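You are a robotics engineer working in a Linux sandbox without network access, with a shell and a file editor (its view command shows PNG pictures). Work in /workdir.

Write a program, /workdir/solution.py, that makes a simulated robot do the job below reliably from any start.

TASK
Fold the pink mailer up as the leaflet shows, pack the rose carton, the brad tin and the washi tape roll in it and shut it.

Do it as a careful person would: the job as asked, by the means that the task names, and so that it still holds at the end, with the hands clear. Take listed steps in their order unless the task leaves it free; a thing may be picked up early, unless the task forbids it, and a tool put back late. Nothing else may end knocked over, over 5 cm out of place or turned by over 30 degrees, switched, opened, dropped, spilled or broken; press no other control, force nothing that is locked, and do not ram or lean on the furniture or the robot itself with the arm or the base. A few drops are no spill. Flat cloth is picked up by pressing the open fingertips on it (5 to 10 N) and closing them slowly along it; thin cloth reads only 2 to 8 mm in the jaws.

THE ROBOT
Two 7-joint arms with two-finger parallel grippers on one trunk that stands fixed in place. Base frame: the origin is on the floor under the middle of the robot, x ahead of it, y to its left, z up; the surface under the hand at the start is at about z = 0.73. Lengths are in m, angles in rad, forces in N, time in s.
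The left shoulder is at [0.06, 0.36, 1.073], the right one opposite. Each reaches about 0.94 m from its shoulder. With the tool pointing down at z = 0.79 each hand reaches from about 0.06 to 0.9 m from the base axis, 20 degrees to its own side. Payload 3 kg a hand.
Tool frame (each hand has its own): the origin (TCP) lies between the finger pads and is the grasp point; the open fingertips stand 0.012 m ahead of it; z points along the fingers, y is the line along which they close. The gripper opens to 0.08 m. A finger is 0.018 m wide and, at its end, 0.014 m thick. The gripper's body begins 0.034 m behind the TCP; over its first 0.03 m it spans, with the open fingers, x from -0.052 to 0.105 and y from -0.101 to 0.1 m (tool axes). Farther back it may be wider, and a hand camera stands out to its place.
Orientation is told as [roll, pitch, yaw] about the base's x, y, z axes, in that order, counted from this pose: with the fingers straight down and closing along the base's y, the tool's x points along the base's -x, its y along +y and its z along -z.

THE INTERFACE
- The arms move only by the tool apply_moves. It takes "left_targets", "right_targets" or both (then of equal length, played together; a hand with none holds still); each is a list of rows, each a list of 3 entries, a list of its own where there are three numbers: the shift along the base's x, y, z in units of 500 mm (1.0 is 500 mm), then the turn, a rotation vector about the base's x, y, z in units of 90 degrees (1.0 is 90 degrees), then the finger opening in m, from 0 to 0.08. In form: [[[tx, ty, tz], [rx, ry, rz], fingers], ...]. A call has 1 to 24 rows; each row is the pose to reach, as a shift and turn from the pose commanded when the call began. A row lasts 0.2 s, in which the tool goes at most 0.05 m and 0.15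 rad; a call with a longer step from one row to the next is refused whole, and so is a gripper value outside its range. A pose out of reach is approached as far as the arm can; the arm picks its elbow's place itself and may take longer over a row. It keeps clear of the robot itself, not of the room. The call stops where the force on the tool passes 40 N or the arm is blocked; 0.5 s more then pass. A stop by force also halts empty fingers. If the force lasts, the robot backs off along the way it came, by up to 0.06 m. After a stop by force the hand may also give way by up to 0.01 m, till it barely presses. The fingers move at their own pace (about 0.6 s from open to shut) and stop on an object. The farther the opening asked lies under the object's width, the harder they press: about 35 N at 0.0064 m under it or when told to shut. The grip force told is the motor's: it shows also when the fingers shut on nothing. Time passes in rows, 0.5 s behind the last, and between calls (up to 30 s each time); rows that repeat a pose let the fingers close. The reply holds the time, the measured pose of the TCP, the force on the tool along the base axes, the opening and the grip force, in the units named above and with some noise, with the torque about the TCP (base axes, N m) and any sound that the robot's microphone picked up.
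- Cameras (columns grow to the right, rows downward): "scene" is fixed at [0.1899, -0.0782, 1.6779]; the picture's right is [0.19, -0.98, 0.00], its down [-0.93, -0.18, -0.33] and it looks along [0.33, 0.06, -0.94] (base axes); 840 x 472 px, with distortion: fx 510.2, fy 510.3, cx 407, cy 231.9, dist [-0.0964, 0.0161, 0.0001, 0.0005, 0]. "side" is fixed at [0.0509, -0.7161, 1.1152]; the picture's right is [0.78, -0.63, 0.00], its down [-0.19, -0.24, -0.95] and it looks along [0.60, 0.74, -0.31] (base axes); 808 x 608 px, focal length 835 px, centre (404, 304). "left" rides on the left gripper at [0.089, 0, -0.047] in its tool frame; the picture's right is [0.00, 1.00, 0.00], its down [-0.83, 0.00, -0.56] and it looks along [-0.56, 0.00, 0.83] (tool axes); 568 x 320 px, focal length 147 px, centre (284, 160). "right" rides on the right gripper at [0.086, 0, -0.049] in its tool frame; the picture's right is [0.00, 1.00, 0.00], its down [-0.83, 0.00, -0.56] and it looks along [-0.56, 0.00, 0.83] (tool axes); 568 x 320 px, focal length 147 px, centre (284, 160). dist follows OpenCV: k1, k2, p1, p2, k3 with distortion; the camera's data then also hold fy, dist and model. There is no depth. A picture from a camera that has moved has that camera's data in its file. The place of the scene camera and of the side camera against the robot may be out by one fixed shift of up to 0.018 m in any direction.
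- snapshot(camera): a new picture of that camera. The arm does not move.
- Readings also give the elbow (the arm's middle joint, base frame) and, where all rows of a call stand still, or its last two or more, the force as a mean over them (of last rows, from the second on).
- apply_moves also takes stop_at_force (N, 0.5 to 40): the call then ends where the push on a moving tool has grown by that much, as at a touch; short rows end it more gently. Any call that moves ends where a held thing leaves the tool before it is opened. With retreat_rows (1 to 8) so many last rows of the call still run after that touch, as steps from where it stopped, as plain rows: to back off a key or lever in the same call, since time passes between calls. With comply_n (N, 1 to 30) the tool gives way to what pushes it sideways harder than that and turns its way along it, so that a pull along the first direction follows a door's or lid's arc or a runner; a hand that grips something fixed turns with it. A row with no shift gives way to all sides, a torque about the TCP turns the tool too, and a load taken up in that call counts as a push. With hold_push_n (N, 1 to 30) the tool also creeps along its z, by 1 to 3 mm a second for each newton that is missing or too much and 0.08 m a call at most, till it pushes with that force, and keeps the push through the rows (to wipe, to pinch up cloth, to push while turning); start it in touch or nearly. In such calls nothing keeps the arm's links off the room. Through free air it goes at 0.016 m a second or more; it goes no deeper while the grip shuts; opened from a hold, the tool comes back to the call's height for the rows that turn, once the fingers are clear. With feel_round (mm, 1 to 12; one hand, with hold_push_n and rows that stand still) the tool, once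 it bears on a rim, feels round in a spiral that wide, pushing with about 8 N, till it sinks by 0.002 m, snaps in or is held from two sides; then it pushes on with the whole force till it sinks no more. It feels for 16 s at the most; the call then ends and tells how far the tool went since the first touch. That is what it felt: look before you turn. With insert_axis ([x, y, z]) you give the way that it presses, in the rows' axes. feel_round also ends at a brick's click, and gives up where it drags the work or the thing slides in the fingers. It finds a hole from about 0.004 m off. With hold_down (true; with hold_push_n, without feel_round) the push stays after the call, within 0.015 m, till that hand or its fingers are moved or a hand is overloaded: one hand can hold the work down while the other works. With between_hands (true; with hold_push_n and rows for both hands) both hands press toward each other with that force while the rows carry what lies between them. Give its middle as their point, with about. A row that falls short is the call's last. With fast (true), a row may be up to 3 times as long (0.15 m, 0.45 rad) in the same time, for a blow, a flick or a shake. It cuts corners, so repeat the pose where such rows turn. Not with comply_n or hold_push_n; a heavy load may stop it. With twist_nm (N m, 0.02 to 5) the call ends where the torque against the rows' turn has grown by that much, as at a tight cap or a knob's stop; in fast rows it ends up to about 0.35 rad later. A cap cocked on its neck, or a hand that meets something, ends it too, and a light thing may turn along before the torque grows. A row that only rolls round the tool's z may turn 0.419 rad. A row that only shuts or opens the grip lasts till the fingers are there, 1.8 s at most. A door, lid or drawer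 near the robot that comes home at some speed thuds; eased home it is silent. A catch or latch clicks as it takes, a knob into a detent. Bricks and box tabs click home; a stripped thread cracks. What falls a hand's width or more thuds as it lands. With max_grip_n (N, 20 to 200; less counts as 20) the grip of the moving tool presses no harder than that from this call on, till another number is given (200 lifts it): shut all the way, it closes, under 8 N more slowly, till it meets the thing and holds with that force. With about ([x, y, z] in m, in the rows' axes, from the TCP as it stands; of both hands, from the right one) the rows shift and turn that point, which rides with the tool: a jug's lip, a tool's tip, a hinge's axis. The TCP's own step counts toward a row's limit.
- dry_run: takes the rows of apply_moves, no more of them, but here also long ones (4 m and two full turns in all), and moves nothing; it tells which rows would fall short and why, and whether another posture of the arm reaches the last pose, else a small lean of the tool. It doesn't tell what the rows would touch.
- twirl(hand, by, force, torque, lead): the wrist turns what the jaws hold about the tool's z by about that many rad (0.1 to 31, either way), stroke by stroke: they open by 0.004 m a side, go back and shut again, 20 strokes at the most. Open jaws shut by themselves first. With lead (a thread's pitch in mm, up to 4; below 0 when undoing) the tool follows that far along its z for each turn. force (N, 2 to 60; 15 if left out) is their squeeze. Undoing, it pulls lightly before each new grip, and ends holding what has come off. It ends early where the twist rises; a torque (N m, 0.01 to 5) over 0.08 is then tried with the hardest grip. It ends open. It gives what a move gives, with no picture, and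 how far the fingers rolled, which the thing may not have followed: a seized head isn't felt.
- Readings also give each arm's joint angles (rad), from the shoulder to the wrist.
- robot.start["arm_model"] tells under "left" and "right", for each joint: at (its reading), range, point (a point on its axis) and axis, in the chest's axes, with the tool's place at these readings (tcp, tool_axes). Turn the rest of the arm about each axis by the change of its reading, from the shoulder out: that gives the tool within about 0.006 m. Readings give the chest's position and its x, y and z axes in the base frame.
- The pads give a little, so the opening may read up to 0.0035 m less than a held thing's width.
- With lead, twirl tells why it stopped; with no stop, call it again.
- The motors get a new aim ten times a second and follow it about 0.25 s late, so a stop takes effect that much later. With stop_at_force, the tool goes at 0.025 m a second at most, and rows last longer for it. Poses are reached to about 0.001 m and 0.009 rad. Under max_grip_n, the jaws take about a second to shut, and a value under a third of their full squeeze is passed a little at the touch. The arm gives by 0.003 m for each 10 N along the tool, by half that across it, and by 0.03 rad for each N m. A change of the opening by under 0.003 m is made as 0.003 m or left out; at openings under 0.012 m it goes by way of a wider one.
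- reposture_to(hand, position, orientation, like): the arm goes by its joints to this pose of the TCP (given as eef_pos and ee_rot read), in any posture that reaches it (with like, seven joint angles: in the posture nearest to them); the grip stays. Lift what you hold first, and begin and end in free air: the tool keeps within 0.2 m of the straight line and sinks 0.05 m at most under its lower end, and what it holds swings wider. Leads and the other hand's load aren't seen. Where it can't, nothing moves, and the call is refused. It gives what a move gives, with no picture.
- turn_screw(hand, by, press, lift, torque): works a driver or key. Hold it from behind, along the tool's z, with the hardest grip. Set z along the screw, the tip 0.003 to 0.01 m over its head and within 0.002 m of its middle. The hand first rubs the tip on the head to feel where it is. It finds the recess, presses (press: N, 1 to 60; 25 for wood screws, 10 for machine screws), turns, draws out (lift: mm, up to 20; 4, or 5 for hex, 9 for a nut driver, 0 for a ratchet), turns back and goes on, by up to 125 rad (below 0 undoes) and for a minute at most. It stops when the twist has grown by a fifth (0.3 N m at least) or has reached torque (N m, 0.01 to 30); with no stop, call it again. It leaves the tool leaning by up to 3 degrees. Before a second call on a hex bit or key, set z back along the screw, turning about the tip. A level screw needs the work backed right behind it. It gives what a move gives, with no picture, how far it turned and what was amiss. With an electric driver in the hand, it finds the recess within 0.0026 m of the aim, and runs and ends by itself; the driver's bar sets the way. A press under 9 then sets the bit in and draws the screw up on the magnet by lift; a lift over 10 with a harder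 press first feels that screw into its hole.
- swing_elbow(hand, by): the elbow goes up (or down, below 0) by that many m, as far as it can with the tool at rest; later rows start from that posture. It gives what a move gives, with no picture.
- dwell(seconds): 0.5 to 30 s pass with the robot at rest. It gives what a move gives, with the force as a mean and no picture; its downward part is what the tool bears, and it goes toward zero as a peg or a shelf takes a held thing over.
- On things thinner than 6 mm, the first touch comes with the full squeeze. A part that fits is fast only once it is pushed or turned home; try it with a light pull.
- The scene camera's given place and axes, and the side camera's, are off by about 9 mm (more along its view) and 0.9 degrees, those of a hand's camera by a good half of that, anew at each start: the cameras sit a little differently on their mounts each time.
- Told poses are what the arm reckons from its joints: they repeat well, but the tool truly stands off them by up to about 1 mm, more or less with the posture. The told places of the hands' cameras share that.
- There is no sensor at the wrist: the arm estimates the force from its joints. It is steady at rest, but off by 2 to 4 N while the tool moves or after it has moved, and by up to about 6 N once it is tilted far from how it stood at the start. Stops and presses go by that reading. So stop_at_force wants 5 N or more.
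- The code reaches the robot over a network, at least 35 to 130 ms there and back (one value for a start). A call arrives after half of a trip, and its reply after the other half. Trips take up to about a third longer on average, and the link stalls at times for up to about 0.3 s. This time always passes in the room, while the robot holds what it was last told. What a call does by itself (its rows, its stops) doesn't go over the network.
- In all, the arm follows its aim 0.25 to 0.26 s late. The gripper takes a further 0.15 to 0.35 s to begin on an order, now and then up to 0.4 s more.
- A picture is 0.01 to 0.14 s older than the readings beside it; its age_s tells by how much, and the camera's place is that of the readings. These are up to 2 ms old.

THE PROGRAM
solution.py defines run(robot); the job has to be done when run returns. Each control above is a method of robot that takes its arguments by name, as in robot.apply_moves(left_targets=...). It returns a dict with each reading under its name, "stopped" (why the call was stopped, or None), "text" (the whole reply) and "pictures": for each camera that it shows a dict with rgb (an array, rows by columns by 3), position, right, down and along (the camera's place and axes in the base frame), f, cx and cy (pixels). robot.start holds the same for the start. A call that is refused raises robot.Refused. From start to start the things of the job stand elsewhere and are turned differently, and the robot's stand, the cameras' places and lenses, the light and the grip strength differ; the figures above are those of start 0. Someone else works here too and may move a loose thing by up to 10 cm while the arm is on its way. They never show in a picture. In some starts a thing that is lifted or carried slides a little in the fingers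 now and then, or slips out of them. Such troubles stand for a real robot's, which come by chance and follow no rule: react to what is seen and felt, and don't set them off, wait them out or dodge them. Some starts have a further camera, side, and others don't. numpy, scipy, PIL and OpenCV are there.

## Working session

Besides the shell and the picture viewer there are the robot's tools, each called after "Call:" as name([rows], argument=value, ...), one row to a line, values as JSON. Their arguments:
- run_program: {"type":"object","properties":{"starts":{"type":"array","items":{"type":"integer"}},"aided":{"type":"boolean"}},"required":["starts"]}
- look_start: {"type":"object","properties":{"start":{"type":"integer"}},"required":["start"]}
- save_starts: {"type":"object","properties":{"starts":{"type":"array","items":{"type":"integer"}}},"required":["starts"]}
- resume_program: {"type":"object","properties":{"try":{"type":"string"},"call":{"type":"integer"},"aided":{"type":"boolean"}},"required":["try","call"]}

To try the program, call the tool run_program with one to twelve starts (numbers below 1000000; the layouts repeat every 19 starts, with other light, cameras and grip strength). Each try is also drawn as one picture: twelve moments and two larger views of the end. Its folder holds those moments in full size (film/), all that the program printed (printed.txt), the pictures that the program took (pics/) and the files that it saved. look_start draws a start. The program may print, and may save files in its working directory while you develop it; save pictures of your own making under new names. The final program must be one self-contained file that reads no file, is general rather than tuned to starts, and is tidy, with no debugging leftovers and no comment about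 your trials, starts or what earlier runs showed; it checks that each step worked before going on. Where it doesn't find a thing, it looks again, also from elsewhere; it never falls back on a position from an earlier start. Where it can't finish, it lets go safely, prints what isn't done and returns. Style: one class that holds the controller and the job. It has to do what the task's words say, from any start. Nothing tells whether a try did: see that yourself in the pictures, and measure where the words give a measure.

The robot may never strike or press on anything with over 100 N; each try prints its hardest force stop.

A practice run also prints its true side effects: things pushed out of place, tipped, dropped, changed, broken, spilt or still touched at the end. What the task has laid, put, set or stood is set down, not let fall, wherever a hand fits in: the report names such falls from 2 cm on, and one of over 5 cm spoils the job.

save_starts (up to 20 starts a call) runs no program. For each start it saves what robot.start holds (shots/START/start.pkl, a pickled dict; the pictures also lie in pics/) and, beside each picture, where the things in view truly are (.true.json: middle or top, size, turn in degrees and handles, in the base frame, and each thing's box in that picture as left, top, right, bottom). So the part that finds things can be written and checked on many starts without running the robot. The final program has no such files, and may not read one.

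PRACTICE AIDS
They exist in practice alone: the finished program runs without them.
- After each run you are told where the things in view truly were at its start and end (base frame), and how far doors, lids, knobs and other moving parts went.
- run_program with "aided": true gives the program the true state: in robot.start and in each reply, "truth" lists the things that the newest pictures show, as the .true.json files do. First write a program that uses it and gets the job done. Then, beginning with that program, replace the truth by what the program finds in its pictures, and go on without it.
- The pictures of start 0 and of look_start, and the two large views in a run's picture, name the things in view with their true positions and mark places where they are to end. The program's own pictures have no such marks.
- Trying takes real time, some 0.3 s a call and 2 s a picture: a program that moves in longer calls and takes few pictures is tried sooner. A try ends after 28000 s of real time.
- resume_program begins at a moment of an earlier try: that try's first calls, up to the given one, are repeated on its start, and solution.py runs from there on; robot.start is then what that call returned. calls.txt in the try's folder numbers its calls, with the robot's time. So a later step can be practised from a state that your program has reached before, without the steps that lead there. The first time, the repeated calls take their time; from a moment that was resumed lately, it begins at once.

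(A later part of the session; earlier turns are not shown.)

```bash
cd /workdir && wc -l src/*.py && cat src/1_geometry.py && cat src/2_control.py
```

```text
  151 src/1_geometry.py
  175 src/2_control.py
  344 src/3_vision.py
   53 src/4_things.py
  366 src/5_fold.py
  239 src/6_shut.py
   77 src/7_run.py
 1405 total
"""Fold the pink mailer as its leaflet shows, pack three things in it and shut it.

Lengths are in mm and angles in degrees. The world frame is the robot's base frame with z = 0 on the table.
The box frame has its origin under the middle of the mailer's floor, X to its right and Y toward its lid.
A pose is a tuple of the TCP's place, the tool's axes and the opening of the jaws.
"""
import re
from contextlib import suppress

import cv2
import numpy as np
from scipy.spatial.transform import Rotation

TABLE_HEIGHT = 0.73
ATTEMPTS = 6
HANDS = ('left', 'right')
SIDES = {-1: 'left', 1: 'right'}
DOWN = np.diag([-1., 1., -1.])
FLIP_X, FLIP_Y = np.diag([-1., 1., 1.]), np.diag([1., -1., 1.])
interp = np.interp


def vec(*values):
    return np.array(values, float)


def sin(degrees):
    return np.sin(np.radians(degrees))


def cos(degrees):
    return np.cos(np.radians(degrees))


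def about(axis, degrees):
    cross = np.array([[0, -axis[2], axis[1]], [axis[2], 0, -axis[0]], [-axis[1], axis[0], 0]])
    return np.eye(3) + sin(degrees) * cross + (1 - cos(degrees)) * cross @ cross


def rx(degrees):
    return about((1, 0, 0), degrees)


def ry(degrees):
    return about((0, 1, 0), degrees)


def rz(degrees):
    return about((0, 0, 1), degrees)


def turn_between(start, end):
    """The rotation vector, in rad, from one orientation to another."""
    return Rotation.from_matrix(end @ start.T).as_rotvec()


def wrap(degrees, period=360):
    return (degrees + period / 2) % period - period / 2


def sweep(start, end, step):
    """Evenly spaced values after start, up to end."""
    return list(np.linspace(start, end, int(abs(end - start) / step) + 2)[1:])


def touching(point, axes, spot, opening):
    """The pose that puts a spot of the hand, given in the tool frame, on a point."""
    return vec(*point) - axes @ vec(*spot), axes, opening


def shifted(pose, x=0., y=0., z=0.):
    return pose[0] + vec(x, y, z), pose[1], pose[2]


def drawn_back(pose, distance):
    return pose[0] - distance * pose[1][:, 2], pose[1], pose[2]


def settling(pose, depth):
    """Poses that come down to a surface ever more slowly, and end so far under it."""
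    return [shifted(pose, z=height) for height in [40, 22, 12, 7, 4] + sweep(4, -depth, .8)]


def jaws(pose, *openings):
    """The same pose with each of these openings."""
    return [(pose[0], pose[1], opening) for opening in openings]


def cut_pattern():
    """Each panel of the flat blank: its parent, a point on its crease, the way it extends, and its outline."""
    def flip(outline, x, y=1):
        return [(a * x, b * y) for a, b in outline]

    ear = [(80, 54), (126.3, 54.5), (126.3, 86), (102, 101.8), (80, 101.8)]
    wing = [(72, 108), (85, 112), (97, 120), (107, 132), (115, 150), (115, 181.5), (72, 198)]
    tuck = [(68, 204), (68, 232), (62, 244), (50, 250)]
    inner = [(143, 48), (194, 46), (194, 8), (197, 8)]
    panels = {
        'floor': (None, None, None, [(-83.2, -51.5), (83.2, -51.5), (83.2, 51.5), (-83.2, 51.5)]),
        'front': ('floor', (0, -51.5), (0, -1), [(-80, -51.5), (-80, -104), (80, -104), (80, -51.5)]),
        'back': ('floor', (0, 51.5), (0, 1), [(-80, 51.5), (-80, 104.4), (80, 104.4), (80, 51.5)]),
        'lid': ('back', (0, 104.4), (0, 1), [(-72, 104.4), (-72, 204), (72, 204), (72, 104.4)]),
        'tuck': ('lid', (0, 204), (0, 1), tuck + flip(tuck, -1)[::-1]),
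    }
    for side, name in SIDES.items():
        for part, parent, crease, outline in (
                ('front ear', 'front', 80, flip(ear, 1, -1)),
                ('back ear', 'back', 80, ear),
                ('wing', 'lid', 72, wing),
                ('outer', 'floor', 83.2, [(83.2, -52), (136.2, -52), (136.2, 52), (83.2, 52)]),
                ('top', f'{name} outer', 136.2, [(136.2, -50), (143, -49), (143, 49), (136.2, 50)]),
                ('inner', f'{name} top', 143, inner + flip(inner, 1, -1)[::-1])):
            panels[f'{name} {part}'] = (parent, (side * crease, 0), (side, 0), flip(outline, side))
    return panels


PANELS = cut_pattern()
CARD = 3.
SIDE_CHAIN = (53, 6.8, 51)
LID_CHAIN = (53, 99.6, 46)
THINGS = {'rose carton': (54, 40, 21), 'brad tin': (44, 44, 20), 'washi tape roll': (44, 44, 20)}


def panel_frames(folds):
    """For each panel, the rotation and shift that take it from the flat blank to these fold angles."""
    frames = {'floor': (np.eye(3), np.zeros(3))}
    for name, (parent, crease, way, _) in PANELS.items():
        if parent:
            turn, pivot = about((way[1], -way[0], 0), folds.get(name, 0)), vec(*crease, CARD / 2)
            axes, shift = frames[parent]
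            frames[name] = (axes @ turn, shift + axes @ (pivot - turn @ pivot))
    return frames


def on_panel(name, folds, point):
    axes, shift = panel_frames(folds)[name]
    return axes @ vec(*point) + shift


def chain_end(lengths, angles, tilt=90, below=0., squeeze=0.):
    """Where a fingertip bears on the end of a chain of panels, as (outward, up) from the chain's first crease.

    The finger leans by tilt; its tip lies so far below the card's end and presses into it by squeeze."""
    point, heading = vec(0, CARD / 2), 0
    for length, angle in zip(lengths, angles):
        heading += angle
        point = point + length * vec(cos(heading), sin(heading))
    along, finger = vec(cos(heading), sin(heading)), max(heading, 90 - tilt)
    return point + CARD / 2 * vec(along[1], -along[0]) - below * vec(cos(finger), sin(finger)) - squeeze * along


class MailerPacker:
    """Drives both arms, keeps track of the mailer in the cameras, and does the job step by step."""

    def __init__(self, robot):
        self.robot = robot
        self.reading = robot.start
        self.arms = robot.start['arm_model']
        self.chest = vec(*robot.start['chest position'])
        self.aim = {hand: self.measured(hand) for hand in HANDS}
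        self.mounts = {camera: np.zeros(6) for camera in HANDS + ('scene',)}
        self.box = None
        self.folds = {name: 0. for name in PANELS if name != 'floor'}
        self.holder = None
        self.grip_box = None
        self.grip_angle = None
        self.pressing = None
        self.clicked = False
        self.locked = set()
        self.obstacles = None
        self.board = None
        self.contents = {}
        self.pattern, self.rim = self.sample_pattern()

    # ------------------------------------------------------------------ arm control

    def measured(self, hand):
        place = (vec(*self.reading[f'{hand}_eef_pos']) - vec(0, 0, TABLE_HEIGHT)) * 1000
        axes = Rotation.from_euler('xyz', self.reading[f'{hand}_ee_rot']).as_matrix() @ DOWN
        return place, axes, self.reading[f'{hand}_opening'] * 1000

    def force(self, hand):
        return vec(*self.reading[f'{hand}_ft_force'])

    def relax(self, *hands):
        """Note that these hands are now told to stay where they are."""
        for hand in hands:
            self.aim[hand] = self.measured(hand)[:2] + self.aim[hand][2:]

    def world(self, pose, side=1, box=None):
        """A pose in the box frame, mirrored for the box's left side, in the world frame."""
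        x, y, yaw = self.box if box is None else box
        place, axes, opening = pose
        if side < 0:
            place, axes = FLIP_X @ place, FLIP_X @ axes @ FLIP_Y
        return vec(x, y, 0) + rz(yaw) @ place, rz(yaw) @ axes, opening

    def plan_rows(self, paths, step, turn_step):
        """Cut the hands' paths into rows that are short enough."""
        rows, last = [], {hand: self.aim[hand] for hand in paths}
        for poses in zip(*paths.values()):
            goal = dict(zip(paths, poses))
            turns = {hand: turn_between(last[hand][1], goal[hand][1]) for hand in paths}
            count = max(int(max(np.linalg.norm(goal[hand][0] - last[hand][0]) / step,
                                np.degrees(np.linalg.norm(turns[hand])) / turn_step)) + 1 for hand in paths)
            for share in np.arange(1, count + 1) / count:
                rows.append({hand: (last[hand][0] + share * (goal[hand][0] - last[hand][0]),
                                    Rotation.from_rotvec(share * turns[hand]).as_matrix() @ last[hand][1],
                                    goal[hand][2]) for hand in paths})
            last = goal
        return rows

    def move(self, paths, step=45, turn_step=8, leeway=16, **options):
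        """Take one or both hands through lists of world poses. Raises where an arm is stopped or falls short."""
        rows, resumed = self.plan_rows(paths, step, turn_step), 0
        while rows:
            batch = rows[:-(-len(rows) // -(-len(rows) // 24))]
            targets = {f'{hand}_targets': [
                [((row[hand][0] - self.aim[hand][0]) / 500).tolist(),
                 (turn_between(self.aim[hand][1], row[hand][1]) / (np.pi / 2)).tolist(),
                 float(np.clip(row[hand][2], 0, 80)) / 1000] for row in batch] for hand in batch[0]}
            self.reading = self.robot.apply_moves(**targets, **options)
            self.aim.update(batch[-1])
            self.clicked |= 'click' in self.reading['text']
            stopped = self.reading['stopped']
            if not stopped:
                rows = rows[len(batch):]
                if any(np.linalg.norm(self.measured(hand)[0] - self.aim[hand][0]) > leeway for hand in batch[0]):
                    raise RuntimeError('an arm fell short of its aim')
                continue
            wanted = dict(self.aim)
            self.relax(*HANDS)
            resumed += 1
            if 'left the tool' not in stopped or self.laden or resumed > 8:
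                raise RuntimeError(stopped)
            # Card that slides out from between the pads ends a call, and takes the push off both hands.
            row = re.search(r'row (\d+)', stopped)
            rest = rows[int(row.group(1)) - 1 if row else len(batch) - 1:]
            hands = [hand for hand in HANDS if hand != self.pressing]
            rows = self.plan_rows({hand: [r.get(hand, wanted[hand]) for r in rest] for hand in hands}, step, turn_step)

    def go(self, hand, poses, side=1, **options):
        """Take one hand through poses in the box frame."""
        self.move({hand: [self.world(pose, side) for pose in poses]}, **options)

    def lift(self, hand, height, **options):
        self.move({hand: [shifted(self.aim[hand], z=height)]}, **options)

    def creep(self, hand, step, wanted, count):
        """Repeat a small step till the hand reads this force against it. Tells whether it does."""
        against = -step / np.linalg.norm(step)
        for _ in range(count):
            if self.force(hand) @ against < wanted:
                self.move({hand: [shifted(self.aim[hand], *step)]})
        return self.force(hand) @ against >= wanted

    def lower(self, hand, pose):
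        """Go down gently to a world pose, and tell how far above it something stopped the hand."""
        with suppress(RuntimeError):
            self.move({hand: [pose]}, step=5, stop_at_force=8)
        return self.aim[hand][0][2] - pose[0][2]

    def press_down(self, hand, wanted, reach, step=1.):
        return self.creep(hand, vec(0, 0, -step), wanted, int(reach / step))

    def arm_at(self, hand, joints):
        """The TCP, the tool's axes, and a point and the axis of each joint, at these joint angles."""
        model = self.arms[hand]
        turn, shift, points, axes = np.eye(3), self.chest.copy(), [], []
        for point, axis, angle in zip(np.array(model['point']), np.array(model['axis']), joints - model['at']):
            axis = axis / np.linalg.norm(axis)
            points.append(turn @ point + shift)
            axes.append(turn @ axis)
            joint = about(axis, np.degrees(angle))
            shift, turn = shift + turn @ (point - joint @ point), turn @ joint
        tool = Rotation.from_matrix(np.transpose(model['tool_axes'])).as_matrix()
        return turn @ model['tcp'] + shift, turn @ tool, np.array(points), np.array(axes)

    def elbow_swing(self, hand, joints):
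        """How far the elbow is swung outward from above the line from shoulder to wrist."""
        points = self.arm_at(hand, joints)[2]
        line = (points[5] - points[0]) / np.linalg.norm(points[5] - points[0])
        up = vec(0, 0, 1) - line * line[2]
        out = np.cross(up, line) * (1 if hand == 'left' else -1)
        return np.degrees(np.arctan2((points[3] - points[0]) @ out, (points[3] - points[0]) @ up))

    def joints_for(self, hand, place, axes, swing):
        """Joint angles for a TCP pose in the base frame, with the elbow swung out, found from a plain posture."""
        joints = vec(.1, .4, 0, 2.2, 0, .6, 0)
        first_place, first_axes = self.arm_at(hand, joints)[:2]
        first_swing, turn = self.elbow_swing(hand, joints), turn_between(first_axes, axes)
        for share in np.arange(1, 9) / 8:
            goal_place = first_place + share * (place - first_place)
            goal_axes = Rotation.from_rotvec(share * turn).as_matrix() @ first_axes
            goal_swing = first_swing + min(1, 2 * share) * (swing - first_swing)
            for _ in range(25):
                tcp, tool, points, hinges = self.arm_at(hand, joints)
                now = self.elbow_swing(hand, joints)
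                error = np.r_[goal_place - tcp, .3 * turn_between(tool, goal_axes), .003 * (goal_swing - now)]
                if np.linalg.norm(error) < (3e-4 if share == 1 else 5e-3):
                    break
                slope = [30 * (self.elbow_swing(hand, joints + 1e-4 * unit) - now) for unit in np.eye(7)[:4]]
                jacobian = np.vstack([np.cross(hinges, tcp - points).T, .3 * hinges.T, slope + [0, 0, 0]])
                change = jacobian.T @ np.linalg.solve(jacobian @ jacobian.T + 1e-4 * np.eye(7), error)
                joints = joints + change * min(1, .3 / np.abs(change).max())
        middle = np.mean(self.arms[hand]['range'][6])
        joints[6] = middle + wrap(joints[6] - middle, 2 * np.pi)
        return joints

    def swing_to(self, hand, pose, swing=45):
        """Go through free air to a world pose, with the elbow out so that the forearms keep apart."""
        place = pose[0] / 1000 + vec(0, 0, TABLE_HEIGHT)
        try:
            self.reading = self.robot.reposture_to(
                hand=hand, position=place.tolist(),
                orientation=Rotation.from_matrix(pose[1] @ DOWN).as_euler('xyz').tolist(),
                like=self.joints_for(hand, place, pose[1], swing).tolist())
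        except self.robot.Refused:
            self.move({hand: [pose]}, step=30)
            return
        self.relax(hand)
        if self.reading['stopped']:
            self.relax(*HANDS)
            raise RuntimeError(self.reading['stopped'])
        self.move({hand: [pose]})
```

```bash
cd /workdir && cat src/3_vision.py && cat src/4_things.py
```

```text
    # ------------------------------------------------------------------ pictures

    def picture(self, camera):
        """A new picture, with its camera's place, colour maps, and a mask of what the hands leave in view."""
        shot = self.robot.snapshot(camera=camera)['pictures'][camera]
        rgb = cv2.GaussianBlur(shot['rgb'].astype(np.float32), (0, 0), .7)
        red, green, blue = np.log(rgb + 8).transpose(2, 0, 1)
        view = {
            'camera': camera, 'rgb': rgb, 'warm': red - green, 'cool': blue - green,
            'place': (vec(*shot['position']) - vec(0, 0, TABLE_HEIGHT)) * 1000,
            'axes': np.array([shot['right'], shot['down'], shot['along']], float),
            'focal': vec(shot['f'], shot.get('fy', shot['f'])), 'middle': vec(shot['cx'], shot['cy']) - .5,
            'lens': shot.get('dist'), 'hands': {hand: self.measured(hand) for hand in HANDS},
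        }
        pinkness = np.minimum(view['warm'], .75 * view['warm'] + 2.5 * view['cool'])
        view['pink'] = np.clip((pinkness + .02) / .16, 0, 1) * (view['cool'] < .1 + .5 * view['warm'])
        view['rosy'] = rgb @ np.float32([1, -2.5, 1.5])
        view['open'] = self.hand_mask(view)
        return view

    def camera_pose(self, view, mounts=None):
        correction = (mounts or self.mounts)[view['camera']]
        axes = Rotation.from_rotvec(correction[3:], degrees=True).as_matrix() @ view['axes']
        return view['place'] + correction[:3] @ view['axes'], axes

    def project(self, view, points, mounts=None):
        """The pixels of world points, and their depths."""
        place, axes = self.camera_pose(view, mounts)
        local = (points - place) @ axes.T
        flat = local[..., :2] / np.maximum(local[..., 2:], 1)
        if view['lens'] is not None:
            k1, k2, _, _, k3 = view['lens']
            square = np.minimum((flat ** 2).sum(-1, keepdims=True), 1.5)
            flat = flat * (1 + k1 * square + k2 * square ** 2 + k3 * square ** 3)
        return view['middle'] + view['focal'] * flat, local[..., 2]

    @staticmethod
    def sample(image, pixels):
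        pixels = np.clip(pixels, -1e4, 1e4).astype(np.float32)
        return cv2.remap(image, pixels[..., 0], pixels[..., 1], cv2.INTER_LINEAR)

    def hand_mask(self, view):
        mask = np.ones(view['pink'].shape, np.float32)
        for hand, (place, axes, opening) in view['hands'].items():
            blocks = [((-34, -105, -100), (34, 105, -31))]
            for sign in (-1, 1):
                blocks += [((-12, sign * (opening / 2 - 3), -12), (12, sign * (opening / 2 + 20), 15)),
                           ((-14, sign * (opening / 2 - 3), -34), (14, sign * (opening / 2 + 30), -8))]
            if hand != view['camera']:
                blocks += [((-58, -55, -330), (55, 55, -56)), ((30, -22, -92), (115, 22, -36))]
            for low, high in blocks:
                points = np.stack(np.meshgrid(*np.linspace(low, high, 5).T), -1).reshape(-1, 3)
                pixels, depth = self.project(view, points @ axes.T + place)
                if (depth > 15).sum() > 2:
                    cv2.fillConvexPoly(mask, cv2.convexHull(pixels[depth > 15].astype(np.int32)), 0)
        return mask

    def from_above(self, view, key, middle, size, cell, height=0.):
        """One of a picture's maps on a level plane (rows along y, columns along x), and where it is seen."""
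        xs, ys = (middle[i] + cell * np.arange(-int(size[i] / 2 / cell), int(size[i] / 2 / cell) + 1) for i in (0, 1))
        grid = np.dstack([*np.meshgrid(xs, ys), np.full((len(ys), len(xs)), height)])
        pixels, depth = self.project(view, grid)
        return self.sample(view[key], pixels), (self.sample(view['open'], pixels) > .99) & (depth > 20), grid

    def vantage(self, hand, middle, apart=125, height=200, turn=0):
        """A pose from which a hand's camera looks in at a place from that hand's side."""
        sign = 1 if hand == 'left' else -1
        heading = rz(sign * (90 + turn))
        place = vec(middle[0], middle[1] + sign * apart, height) + heading @ vec(50, 0, 0)
        return place, heading @ ry(13) @ rz(180) @ DOWN, 80

    # ------------------------------------------------------------------ the mailer's model in pictures

    @staticmethod
    def sample_pattern():
        """A map of the flat blank by panel number, and points along the panels' rims with their outward normals."""
        pattern, rim = np.zeros((600, 600), np.uint8), []
        for number, (_, _, _, outline) in enumerate(PANELS.values()):
            corners = np.array(outline, float)
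            cv2.fillPoly(pattern, [np.round(corners + 300).astype(np.int32)], number + 1)
            way = np.sign(cv2.contourArea(corners.astype(np.float32), True))
            for start, end in zip(corners, np.roll(corners, -1, 0)):
                length = np.linalg.norm(end - start)
                normal, count = way * vec(end[1] - start[1], start[0] - end[0]) / length, int(length / 5) + 1
                rim += [(number, *(start + (end - start) * (i + .5) / count), *normal) for i in range(count)]
        rim = np.array(rim)
        numbers = rim[:, 0].astype(int)
        beyond = np.round(rim[:, 1:3] + 1.4 * rim[:, 3:5] + 300).astype(int)
        names = list(PANELS)
        joined = [other > 0 and (PANELS[names[own]][0] == names[other - 1] or PANELS[names[other - 1]][0] == names[own])
                  for own, other in zip(numbers, pattern[beyond[:, 1], beyond[:, 0]])]
        return pattern, {'panel': numbers, 'point': np.c_[rim[:, 1:3], np.full(len(rim), CARD / 2)],
                         'normal': np.c_[rim[:, 3:5], np.zeros(len(rim))], 'crease': np.array(joined)}

    @staticmethod
    def placed_panels(box, folds):
        frames, heading = panel_frames(folds).values(), rz(box[2])
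        return (np.array([heading @ axes for axes, _ in frames]),
                np.array([heading @ shift for _, shift in frames]) + vec(box[0], box[1], 0))

    def silhouette(self, view, panels, shrink=1):
        numbers = self.rim['panel']
        points = np.einsum('nij,nj->ni', panels[0][numbers], self.rim['point']) + panels[1][numbers]
        pixels, depth = self.project(view, points)
        pixels = (np.clip((pixels + .5) / shrink - .5, -2000, 2000) * 8).astype(np.int32)
        mask = np.zeros([size // shrink for size in view['pink'].shape], np.uint8)
        for number in range(len(PANELS)):
            outline = pixels[(numbers == number) & (depth > 10)]
            if len(outline) > 2:
                cv2.fillPoly(mask, [outline], 1, shift=3)
        return mask

    def search_shape(self, views, loose, stray):
        """Bring the model's silhouette over the pink of the pictures, by trying shifts and fold angles."""
        votes = [cv2.resize((2 * view['pink'] - 1) * view['open'], None, fx=.5, fy=.5, interpolation=cv2.INTER_AREA)
                 for view in views]
        expected = dict(self.folds)

        def score(box, folds):
            panels = self.placed_panels(box, folds)
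            cover = sum(vote[self.silhouette(view, panels, 2) > 0].sum() for view, vote in zip(views, votes))
            return cover - sum(.6 * abs(folds[name] - expected[name]) for name in loose)

        if stray > 32:
            shifts = [vec(x, y, turn) for x in range(-120, 121, 24) for y in range(-120, 121, 24)
                      for turn in range(-45, 46, 15)]
            self.box = self.box + max(shifts, key=lambda shift: score(self.box + shift, self.folds))
        best = score(self.box, self.folds)
        for size in [size for size in (32, 16, 8, 4, 2) if size <= stray] or [0]:
            for _ in range(8 if size else 0):
                trials = [self.box + sign * size * step for step in np.diag([1, 1, .4]) for sign in (-1, 1)]
                scores = [score(box, self.folds) for box in trials]
                if max(scores) <= best:
                    break
                best, self.box = max(scores), trials[int(np.argmax(scores))]
            for name in loose if size <= 8 else ():
                angles = self.folds[name] + vec(-7, -3, 3, 7)
                if size in (8, 0) or size == stray:
                    angles = np.r_[angles, np.arange(-60 if name == 'lid' else 0, 116, 8)]
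                for angle in angles:
                    trial = score(self.box, {**self.folds, name: angle})
                    if trial > best:
                        best, self.folds[name] = trial, angle

    def visible_rim(self, view, panels):
        """The rim points at which a picture should change from pink to something else."""
        numbers, eye = self.rim['panel'], self.camera_pose(view)[0]
        eyes = np.einsum('nji,nj->ni', panels[0], eye - panels[1])
        sight = eyes[numbers] - self.rim['point']
        sight /= np.linalg.norm(sight, axis=1, keepdims=True)
        facing = np.sign(sight[:, 2:]) * vec(0, 0, 1)
        toward = (sight * self.rim['normal']).sum(1, keepdims=True)
        round_fold = self.rim['normal'] * np.abs(sight[:, 2:]) - facing * toward
        round_fold /= np.linalg.norm(round_fold, axis=1, keepdims=True) + 1e-9
        local = self.rim['point'] + CARD / 2 * np.where(self.rim['crease'][:, None], round_fold, facing)

        def placed(points):
            return np.einsum('nij,nj->ni', panels[0][numbers], points) + panels[1][numbers]

        points = placed(local)
        pixels, depth = self.project(view, points)
        tangent = self.project(view, placed(local + np.cross(vec(0, 0, 1), self.rim['normal'])))[0] - pixels
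        outward = self.project(view, placed(local + self.rim['normal']))[0] - pixels
        normal = tangent[:, ::-1] * (1, -1) / (np.linalg.norm(tangent, axis=1, keepdims=True) + 1e-9)
        normal *= np.sign((normal * outward).sum(1, keepdims=True))
        seen = (depth > 25) & (np.abs(sight[:, 2]) > .12)
        for offset in (-4, 4):
            seen &= self.sample(view['open'], (pixels + offset * normal)[None])[0] > .99
        for number, (axes, shift, own_eye) in enumerate(zip(*panels, eyes)):
            ray = (points - shift) @ axes - own_eye
            share = (CARD / 2 - own_eye[2]) / np.where(np.abs(ray[:, 2]) < 1e-6, 1e-6, ray[:, 2])
            cells = np.clip(own_eye[:2] + share[:, None] * ray[:, :2] + 300.5, 0, 599).astype(int)
            seen &= ~((numbers != number) & (share > 0) & ((1 - share) * depth > 2.5)
                      & (self.pattern[cells[:, 1], cells[:, 0]] == number + 1))
        mask = self.silhouette(view, panels)
        outline = self.sample(mask, (pixels + 3 * normal)[None])[0] == 0
        cut_face = ~self.rim['crease'] & (toward[:, 0] * CARD * view['focal'][0] > 1.2 * depth)
        keep = np.flatnonzero(seen & (outline | cut_face))
        return {'index': keep, 'local': local[keep], 'pixel': pixels[keep], 'normal': normal[keep],
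                'weight': np.where(outline[keep], 1, .4)}

    def match_rim(self, view, panels, reach):
        """The visible rim points, each with the nearby place where the pink of the picture ends."""
        rim = self.visible_rim(view, panels)
        if not len(rim['index']):
            return None
        steps = np.arange(-reach - 2, reach + 2.1, .5)
        lines = rim['pixel'][:, None] + steps[:, None] * rim['normal'][:, None]
        along = rim['normal'][:, None, ::-1] * (1, -1)
        pink, rosy = (np.mean([self.sample(view[key], lines + i * along) for i in (-1, 0, 1)], 0)
                      for key in ('pink', 'rosy'))
        drop = pink[:, :-8] - np.minimum(pink[:, 8:], pink[:, 6:-2])
        slope = rosy[:, 2:-6] - rosy[:, 6:-2]
        merit = np.clip(drop - .3, 0, .5) * np.clip(slope, 0, None) * np.exp(-.5 * (steps[4:-4] / reach) ** 2)
        best, each = np.clip(merit.argmax(1), 1, merit.shape[1] - 2), np.arange(len(merit))
        before, peak, after = (slope[each, best + i] for i in (-1, 0, 1))
        fine = np.clip((after - before) / np.maximum(2 * (2 * peak - before - after), 1e-3), -1.5, 1.5)
        rim['found'] = rim['pixel'] + (steps[4:-4][best] + .5 * fine)[:, None] * rim['normal']
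        rim['matched'] = merit[each, best] > .5
        return rim

    def fit_model(self, views, slack, cameras=(), reaches=(8, 5, 3, 2, 2)):
        """Fit the mailer's place, the folds named in slack and these cameras' mounts to the edges in pictures.

        Tells what share of the model's outline was found."""
        names = list(slack)

        def unpack(values):
            mounts = dict(zip(cameras, values[3 + len(names):].reshape(-1, 6)))
            return values[:3], {**self.folds, **dict(zip(names, values[3:]))}, {**self.mounts, **mounts}

        def misses(values):
            box, folds, mounts = unpack(values)
            axes, shifts = self.placed_panels(box, folds)
            parts = []
            for view, rim in matches:
                numbers = self.rim['panel'][rim['index']]
                points = np.einsum('nij,nj->ni', axes[numbers], rim['local']) + shifts[numbers]
                parts.append(((self.project(view, points, mounts)[0] - rim['found']) * rim['normal']).sum(1))
            return np.concatenate(parts)

        values = np.concatenate([self.box, [self.folds[name] for name in names], *(self.mounts[c] for c in cameras)])
        prior = np.r_[values[:3 + len(names)], np.zeros(6 * len(cameras))]
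        spread = np.r_[5, 5, 3, list(slack.values()), [6, 6, 6, .7, .7, .7] * len(cameras)]
        for reach in reaches:
            panels = self.placed_panels(self.box, self.folds)
            matches = [(view, rim) for view in views for rim in [self.match_rim(view, panels, reach)] if rim]
            if not matches:
                return 0.
            weight, matched = (np.concatenate([rim[key] for _, rim in matches]) for key in ('weight', 'matched'))
            miss = misses(values)
            jacobian = np.array([(misses(values + .05 * unit) - miss) / .05 for unit in np.eye(len(values))]).T
            change = np.zeros(len(values))
            for cut in reach * vec(1.5, 1, .8, .7):
                trust = .5 * weight * matched * np.clip(1 - ((miss + jacobian @ change) / cut) ** 2, 0, 1) ** 2
                change = -np.linalg.solve((jacobian.T * trust) @ jacobian + np.diag(spread ** -2.),
                                          (jacobian.T * trust) @ miss + (values - prior) / spread ** 2)
            values = values + change
            self.box, self.folds, self.mounts = unpack(values)
        return np.average(matched & (np.abs(miss + jacobian @ change) < 1.2), weights=weight)

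    def look(self, *loose, stray=8):
        """Measure the mailer with both hands' cameras. The folds named may be far from what is expected."""
        views = [self.picture(hand) for hand in HANDS]
        box, folds, fits = self.box, self.folds, []
        for reach in (stray, 32, 120):
            self.box, self.folds = box.copy(), dict(folds)
            self.search_shape(views, loose, reach)
            fits.append((self.fit_model(views, self.slack(loose)) - .05 * len(fits), self.box, self.folds))
            if fits[-1][0] > .68:
                break
        match, self.box, self.folds = max(fits, key=lambda fit: fit[0])
        if match < .5:
            self.box, self.folds = box, folds
            raise RuntimeError('the mailer is not seen as expected')

    def slack(self, loose):
        """How far each fold may be off: little while it is still flat or is locked in the box."""
        return {name: 10 if name in loose else 1 if self.fixed(name) or abs(angle) < 3 else 4
                for name, angle in self.folds.items()}

    def fixed(self, name):
        """Whether a latched side holds this fold square."""
        return any(name in ('front', 'back') or name.startswith(SIDES[side]) and 'wing' not in name
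                   for side in self.locked)

    def latched(self, side):
        return side in self.locked

    # ------------------------------------------------------------------ finding the blank and the free table

    def footprint(self, yaw, cell):
        half = int(290 / cell)
        mask = np.zeros((2 * half + 1, 2 * half + 1), np.float32)
        for _, _, _, outline in PANELS.values():
            corners = np.array(outline) @ rz(yaw)[:2, :2].T / cell + half
            cv2.fillPoly(mask, [np.round(corners).astype(np.int32)], 1)
        return mask

    def match_blank(self, views):
        """The place of the flat blank in these pictures, or None."""
        layers = [self.from_above(view, 'pink', (550, -50), (900, 1400), 8, CARD) for view in views]
        pink, grid = np.max([layer * seen for layer, seen, _ in layers], 0), layers[0][2]
        best, box = .55, None
        for yaw in range(-270, 90, 5):
            shape = self.footprint(yaw, 8)
            kernel = (2 * shape - cv2.dilate(shape, np.ones((7, 7)))) / shape.sum()
            _, score, _, (column, row) = cv2.minMaxLoc(cv2.filter2D(pink, -1, kernel, borderType=cv2.BORDER_CONSTANT))
            if score > best:
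                best, box = score, vec(*grid[row, column, :2], yaw)
        return box

    def find_blank(self):
        """Find the flat blank, and learn from pictures of it how the hands' cameras truly sit."""
        self.move({hand: [(vec(480, -300 * side, 300), DOWN, 80)] for side, hand in SIDES.items()})
        for middle in ((470, -130), (430, -250), (500, 0), (470, -130)):
            for hand in HANDS:
                self.swing_to(hand, self.vantage(hand, middle, 170, 300), 40)
            views = [self.picture(camera) for camera in HANDS + ('scene',)]
            self.box = self.match_blank(views)
            if self.box is None:
                continue
            middle = self.world((vec(0, 45, 0), DOWN, 0))[0]
            middle[0] = np.clip(middle[0], 450, 540)
            for turn in (65, 0, -65):
                self.move({hand: [self.vantage(hand, middle, 130, 220, turn)] for hand in HANDS})
                views += [self.picture(hand) for hand in HANDS]
            self.mounts = {camera: np.zeros(6) for camera in self.mounts}
            self.search_shape(views[3:], (), 16)
            if self.fit_model(views, {}, tuple(self.mounts), (12, 8, 8, 5, 3, 2, 2)) > .75:
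                self.map_table(views)
                return
        raise RuntimeError('the flat mailer was not found')

    def map_table(self, views):
        """Mark what is not bare table, by the vote of several pictures, and find the board with the things on it."""
        against, total, green = 0, 0, 0
        for view in views:
            warm, seen, grid = self.from_above(view, 'warm', (550, -100), (800, 1500), 5)
            cool, light = (self.from_above(view, key, (550, -100), (800, 1500), 5)[0] for key in ('cool', 'rgb'))
            local = np.clip((grid - vec(*self.box[:2], 0)) @ rz(self.box[2]) + 300, 0, 599).astype(int)
            blank, around = (cv2.dilate(self.pattern, np.ones((size, size)))[local[..., 1], local[..., 0]] > 0
                             for size in (25, 70))
            table, light = around & ~blank & seen, light.sum(2)
            if table.sum() < 100:
                continue
            warm, cool = warm - np.median(warm[table]), cool - np.median(cool[table])
            other = (np.hypot(warm, cool) > .16) | (light < .35 * np.median(light[table]))
            against, total, green = against + (other & seen & ~blank), total + seen, green + (seen & (warm < -.2))
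        self.obstacles = cv2.medianBlur((against > .55 * total).astype(np.uint8), 3), grid
        count, _, stats, middles = cv2.connectedComponentsWithStats((green > .5 * total).astype(np.uint8))
        if count > 1:
            self.board = grid[0, 0, :2] + 5 * middles[1 + stats[1:, cv2.CC_STAT_AREA].argmax()]

    def free_spot(self, wish, near, far, left, right, nearest=440):
        """The place closest to the wish that has so much bare table before, behind, left and right of it."""
        blocked, grid = self.obstacles
        kernel = np.ones(((left + right) // 5 + 1, (near + far) // 5 + 1), np.float32)
        crowding = cv2.filter2D(blocked.astype(np.float32), -1, kernel, anchor=(near // 5, right // 5))
        offset = grid[..., :2] - wish
        cost = 4 * crowding + np.hypot(2 * offset[..., 0], offset[..., 1])
        cost[(np.abs(grid[..., 1] - self.box[1]) > 300) | (grid[..., 0] < nearest)] = np.inf
        return grid[np.unravel_index(cost.argmin(), cost.shape)][:2]

    # ------------------------------------------------------------------ finding the three things

    def thing_scores(self, view, middle, size, height):
        """For each thing and heading, a map of how well its top fits the picture on a level plane."""
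        cell, half = 1.5, 25
        rgb, seen, grid = self.from_above(view, 'rgb', middle, (size, size), cell, height)
        colour = np.log(rgb + 8)
        warm, cool = colour[..., 0] - colour[..., 1], colour[..., 2] - colour[..., 1]
        slopes = [cv2.Sobel(cv2.GaussianBlur(colour, (0, 0), .7), -1, *order) / 8 for order in ((1, 0), (0, 1))]
        inside = cv2.erode(seen.astype(np.uint8), np.ones((5, 5)))
        x, y = np.meshgrid(*[cell * np.arange(-half, half + 1)] * 2)
        radius, bearing = np.hypot(x, y), np.degrees(np.arctan2(y, x))

        def edges(heading):
            across, along = (np.linalg.norm(slopes[0] * cos(angle) + slopes[1] * sin(angle), axis=2)
                             for angle in (heading, heading + 90))
            return inside * across / (across + along + .05)

        def mean_under(image, shape):
            return cv2.filter2D(image.astype(np.float32), -1, (shape / shape.sum()).astype(np.float32),
                                borderType=cv2.BORDER_CONSTANT)

        def all_of(parts):
            return np.exp(np.mean(np.log(np.clip(parts, .02, None)), 0))

        def line(distance):
            return np.exp(-.5 * distance ** 2)

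        ring = all_of([mean_under(edges(heading), line(radius - 22) * (np.abs(wrap(bearing - heading)) < 15))
                       for heading in range(0, 360, 30)])
        purple = seen & (warm + cool > .2) & (np.minimum(warm, cool) > .02)
        pale = seen & (warm + cool < .2) & (np.abs(warm) < .17) & (cool > -.3)
        yield 'washi tape roll', 0, ring * mean_under(purple, line(radius - 19.5)), grid
        yield 'brad tin', 0, ring * mean_under(pale, np.abs(radius - 18) < 1.5), grid
        for yaw in range(0, 180, 5):
            along, across = x * cos(yaw) + y * sin(yaw), y * cos(yaw) - x * sin(yaw)
            ends, sides = edges(yaw), edges(yaw + 90)
            outline = [mean_under(image, line(out - way * reach) * (np.abs(beside - part * length) < .9 * length))
                       for image, out, reach, beside, length in ((ends, along, 27, across, 10), (sides, across, 20, along, 13))
                       for way in (-1, 1) for part in (-1, 1)]
            border = (np.abs(along) < 24) & (np.abs(across) < 17) & ((np.abs(along) > 20) | (np.abs(across) > 13))
            yield 'rose carton', yaw, all_of(outline) * mean_under(pale, border), grid

    def spot_things(self, view, middle, size, floor):
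        """The places and headings of those things that a picture shows standing at about this height."""
        best = {}
        for name, yaw, score, grid in self.thing_scores(view, middle, size, floor + 20.5):
            if score.max() > best.get(name, (.0,))[0]:
                near = np.linalg.norm(grid - grid[np.unravel_index(score.argmax(), score.shape)], axis=2) < 4
                peak = np.clip(score - .85 * score.max(), 0, None) * near
                best[name] = score.max(), vec(*np.tensordot(peak, grid[..., :2], 2) / peak.sum(), yaw)
        return best
```

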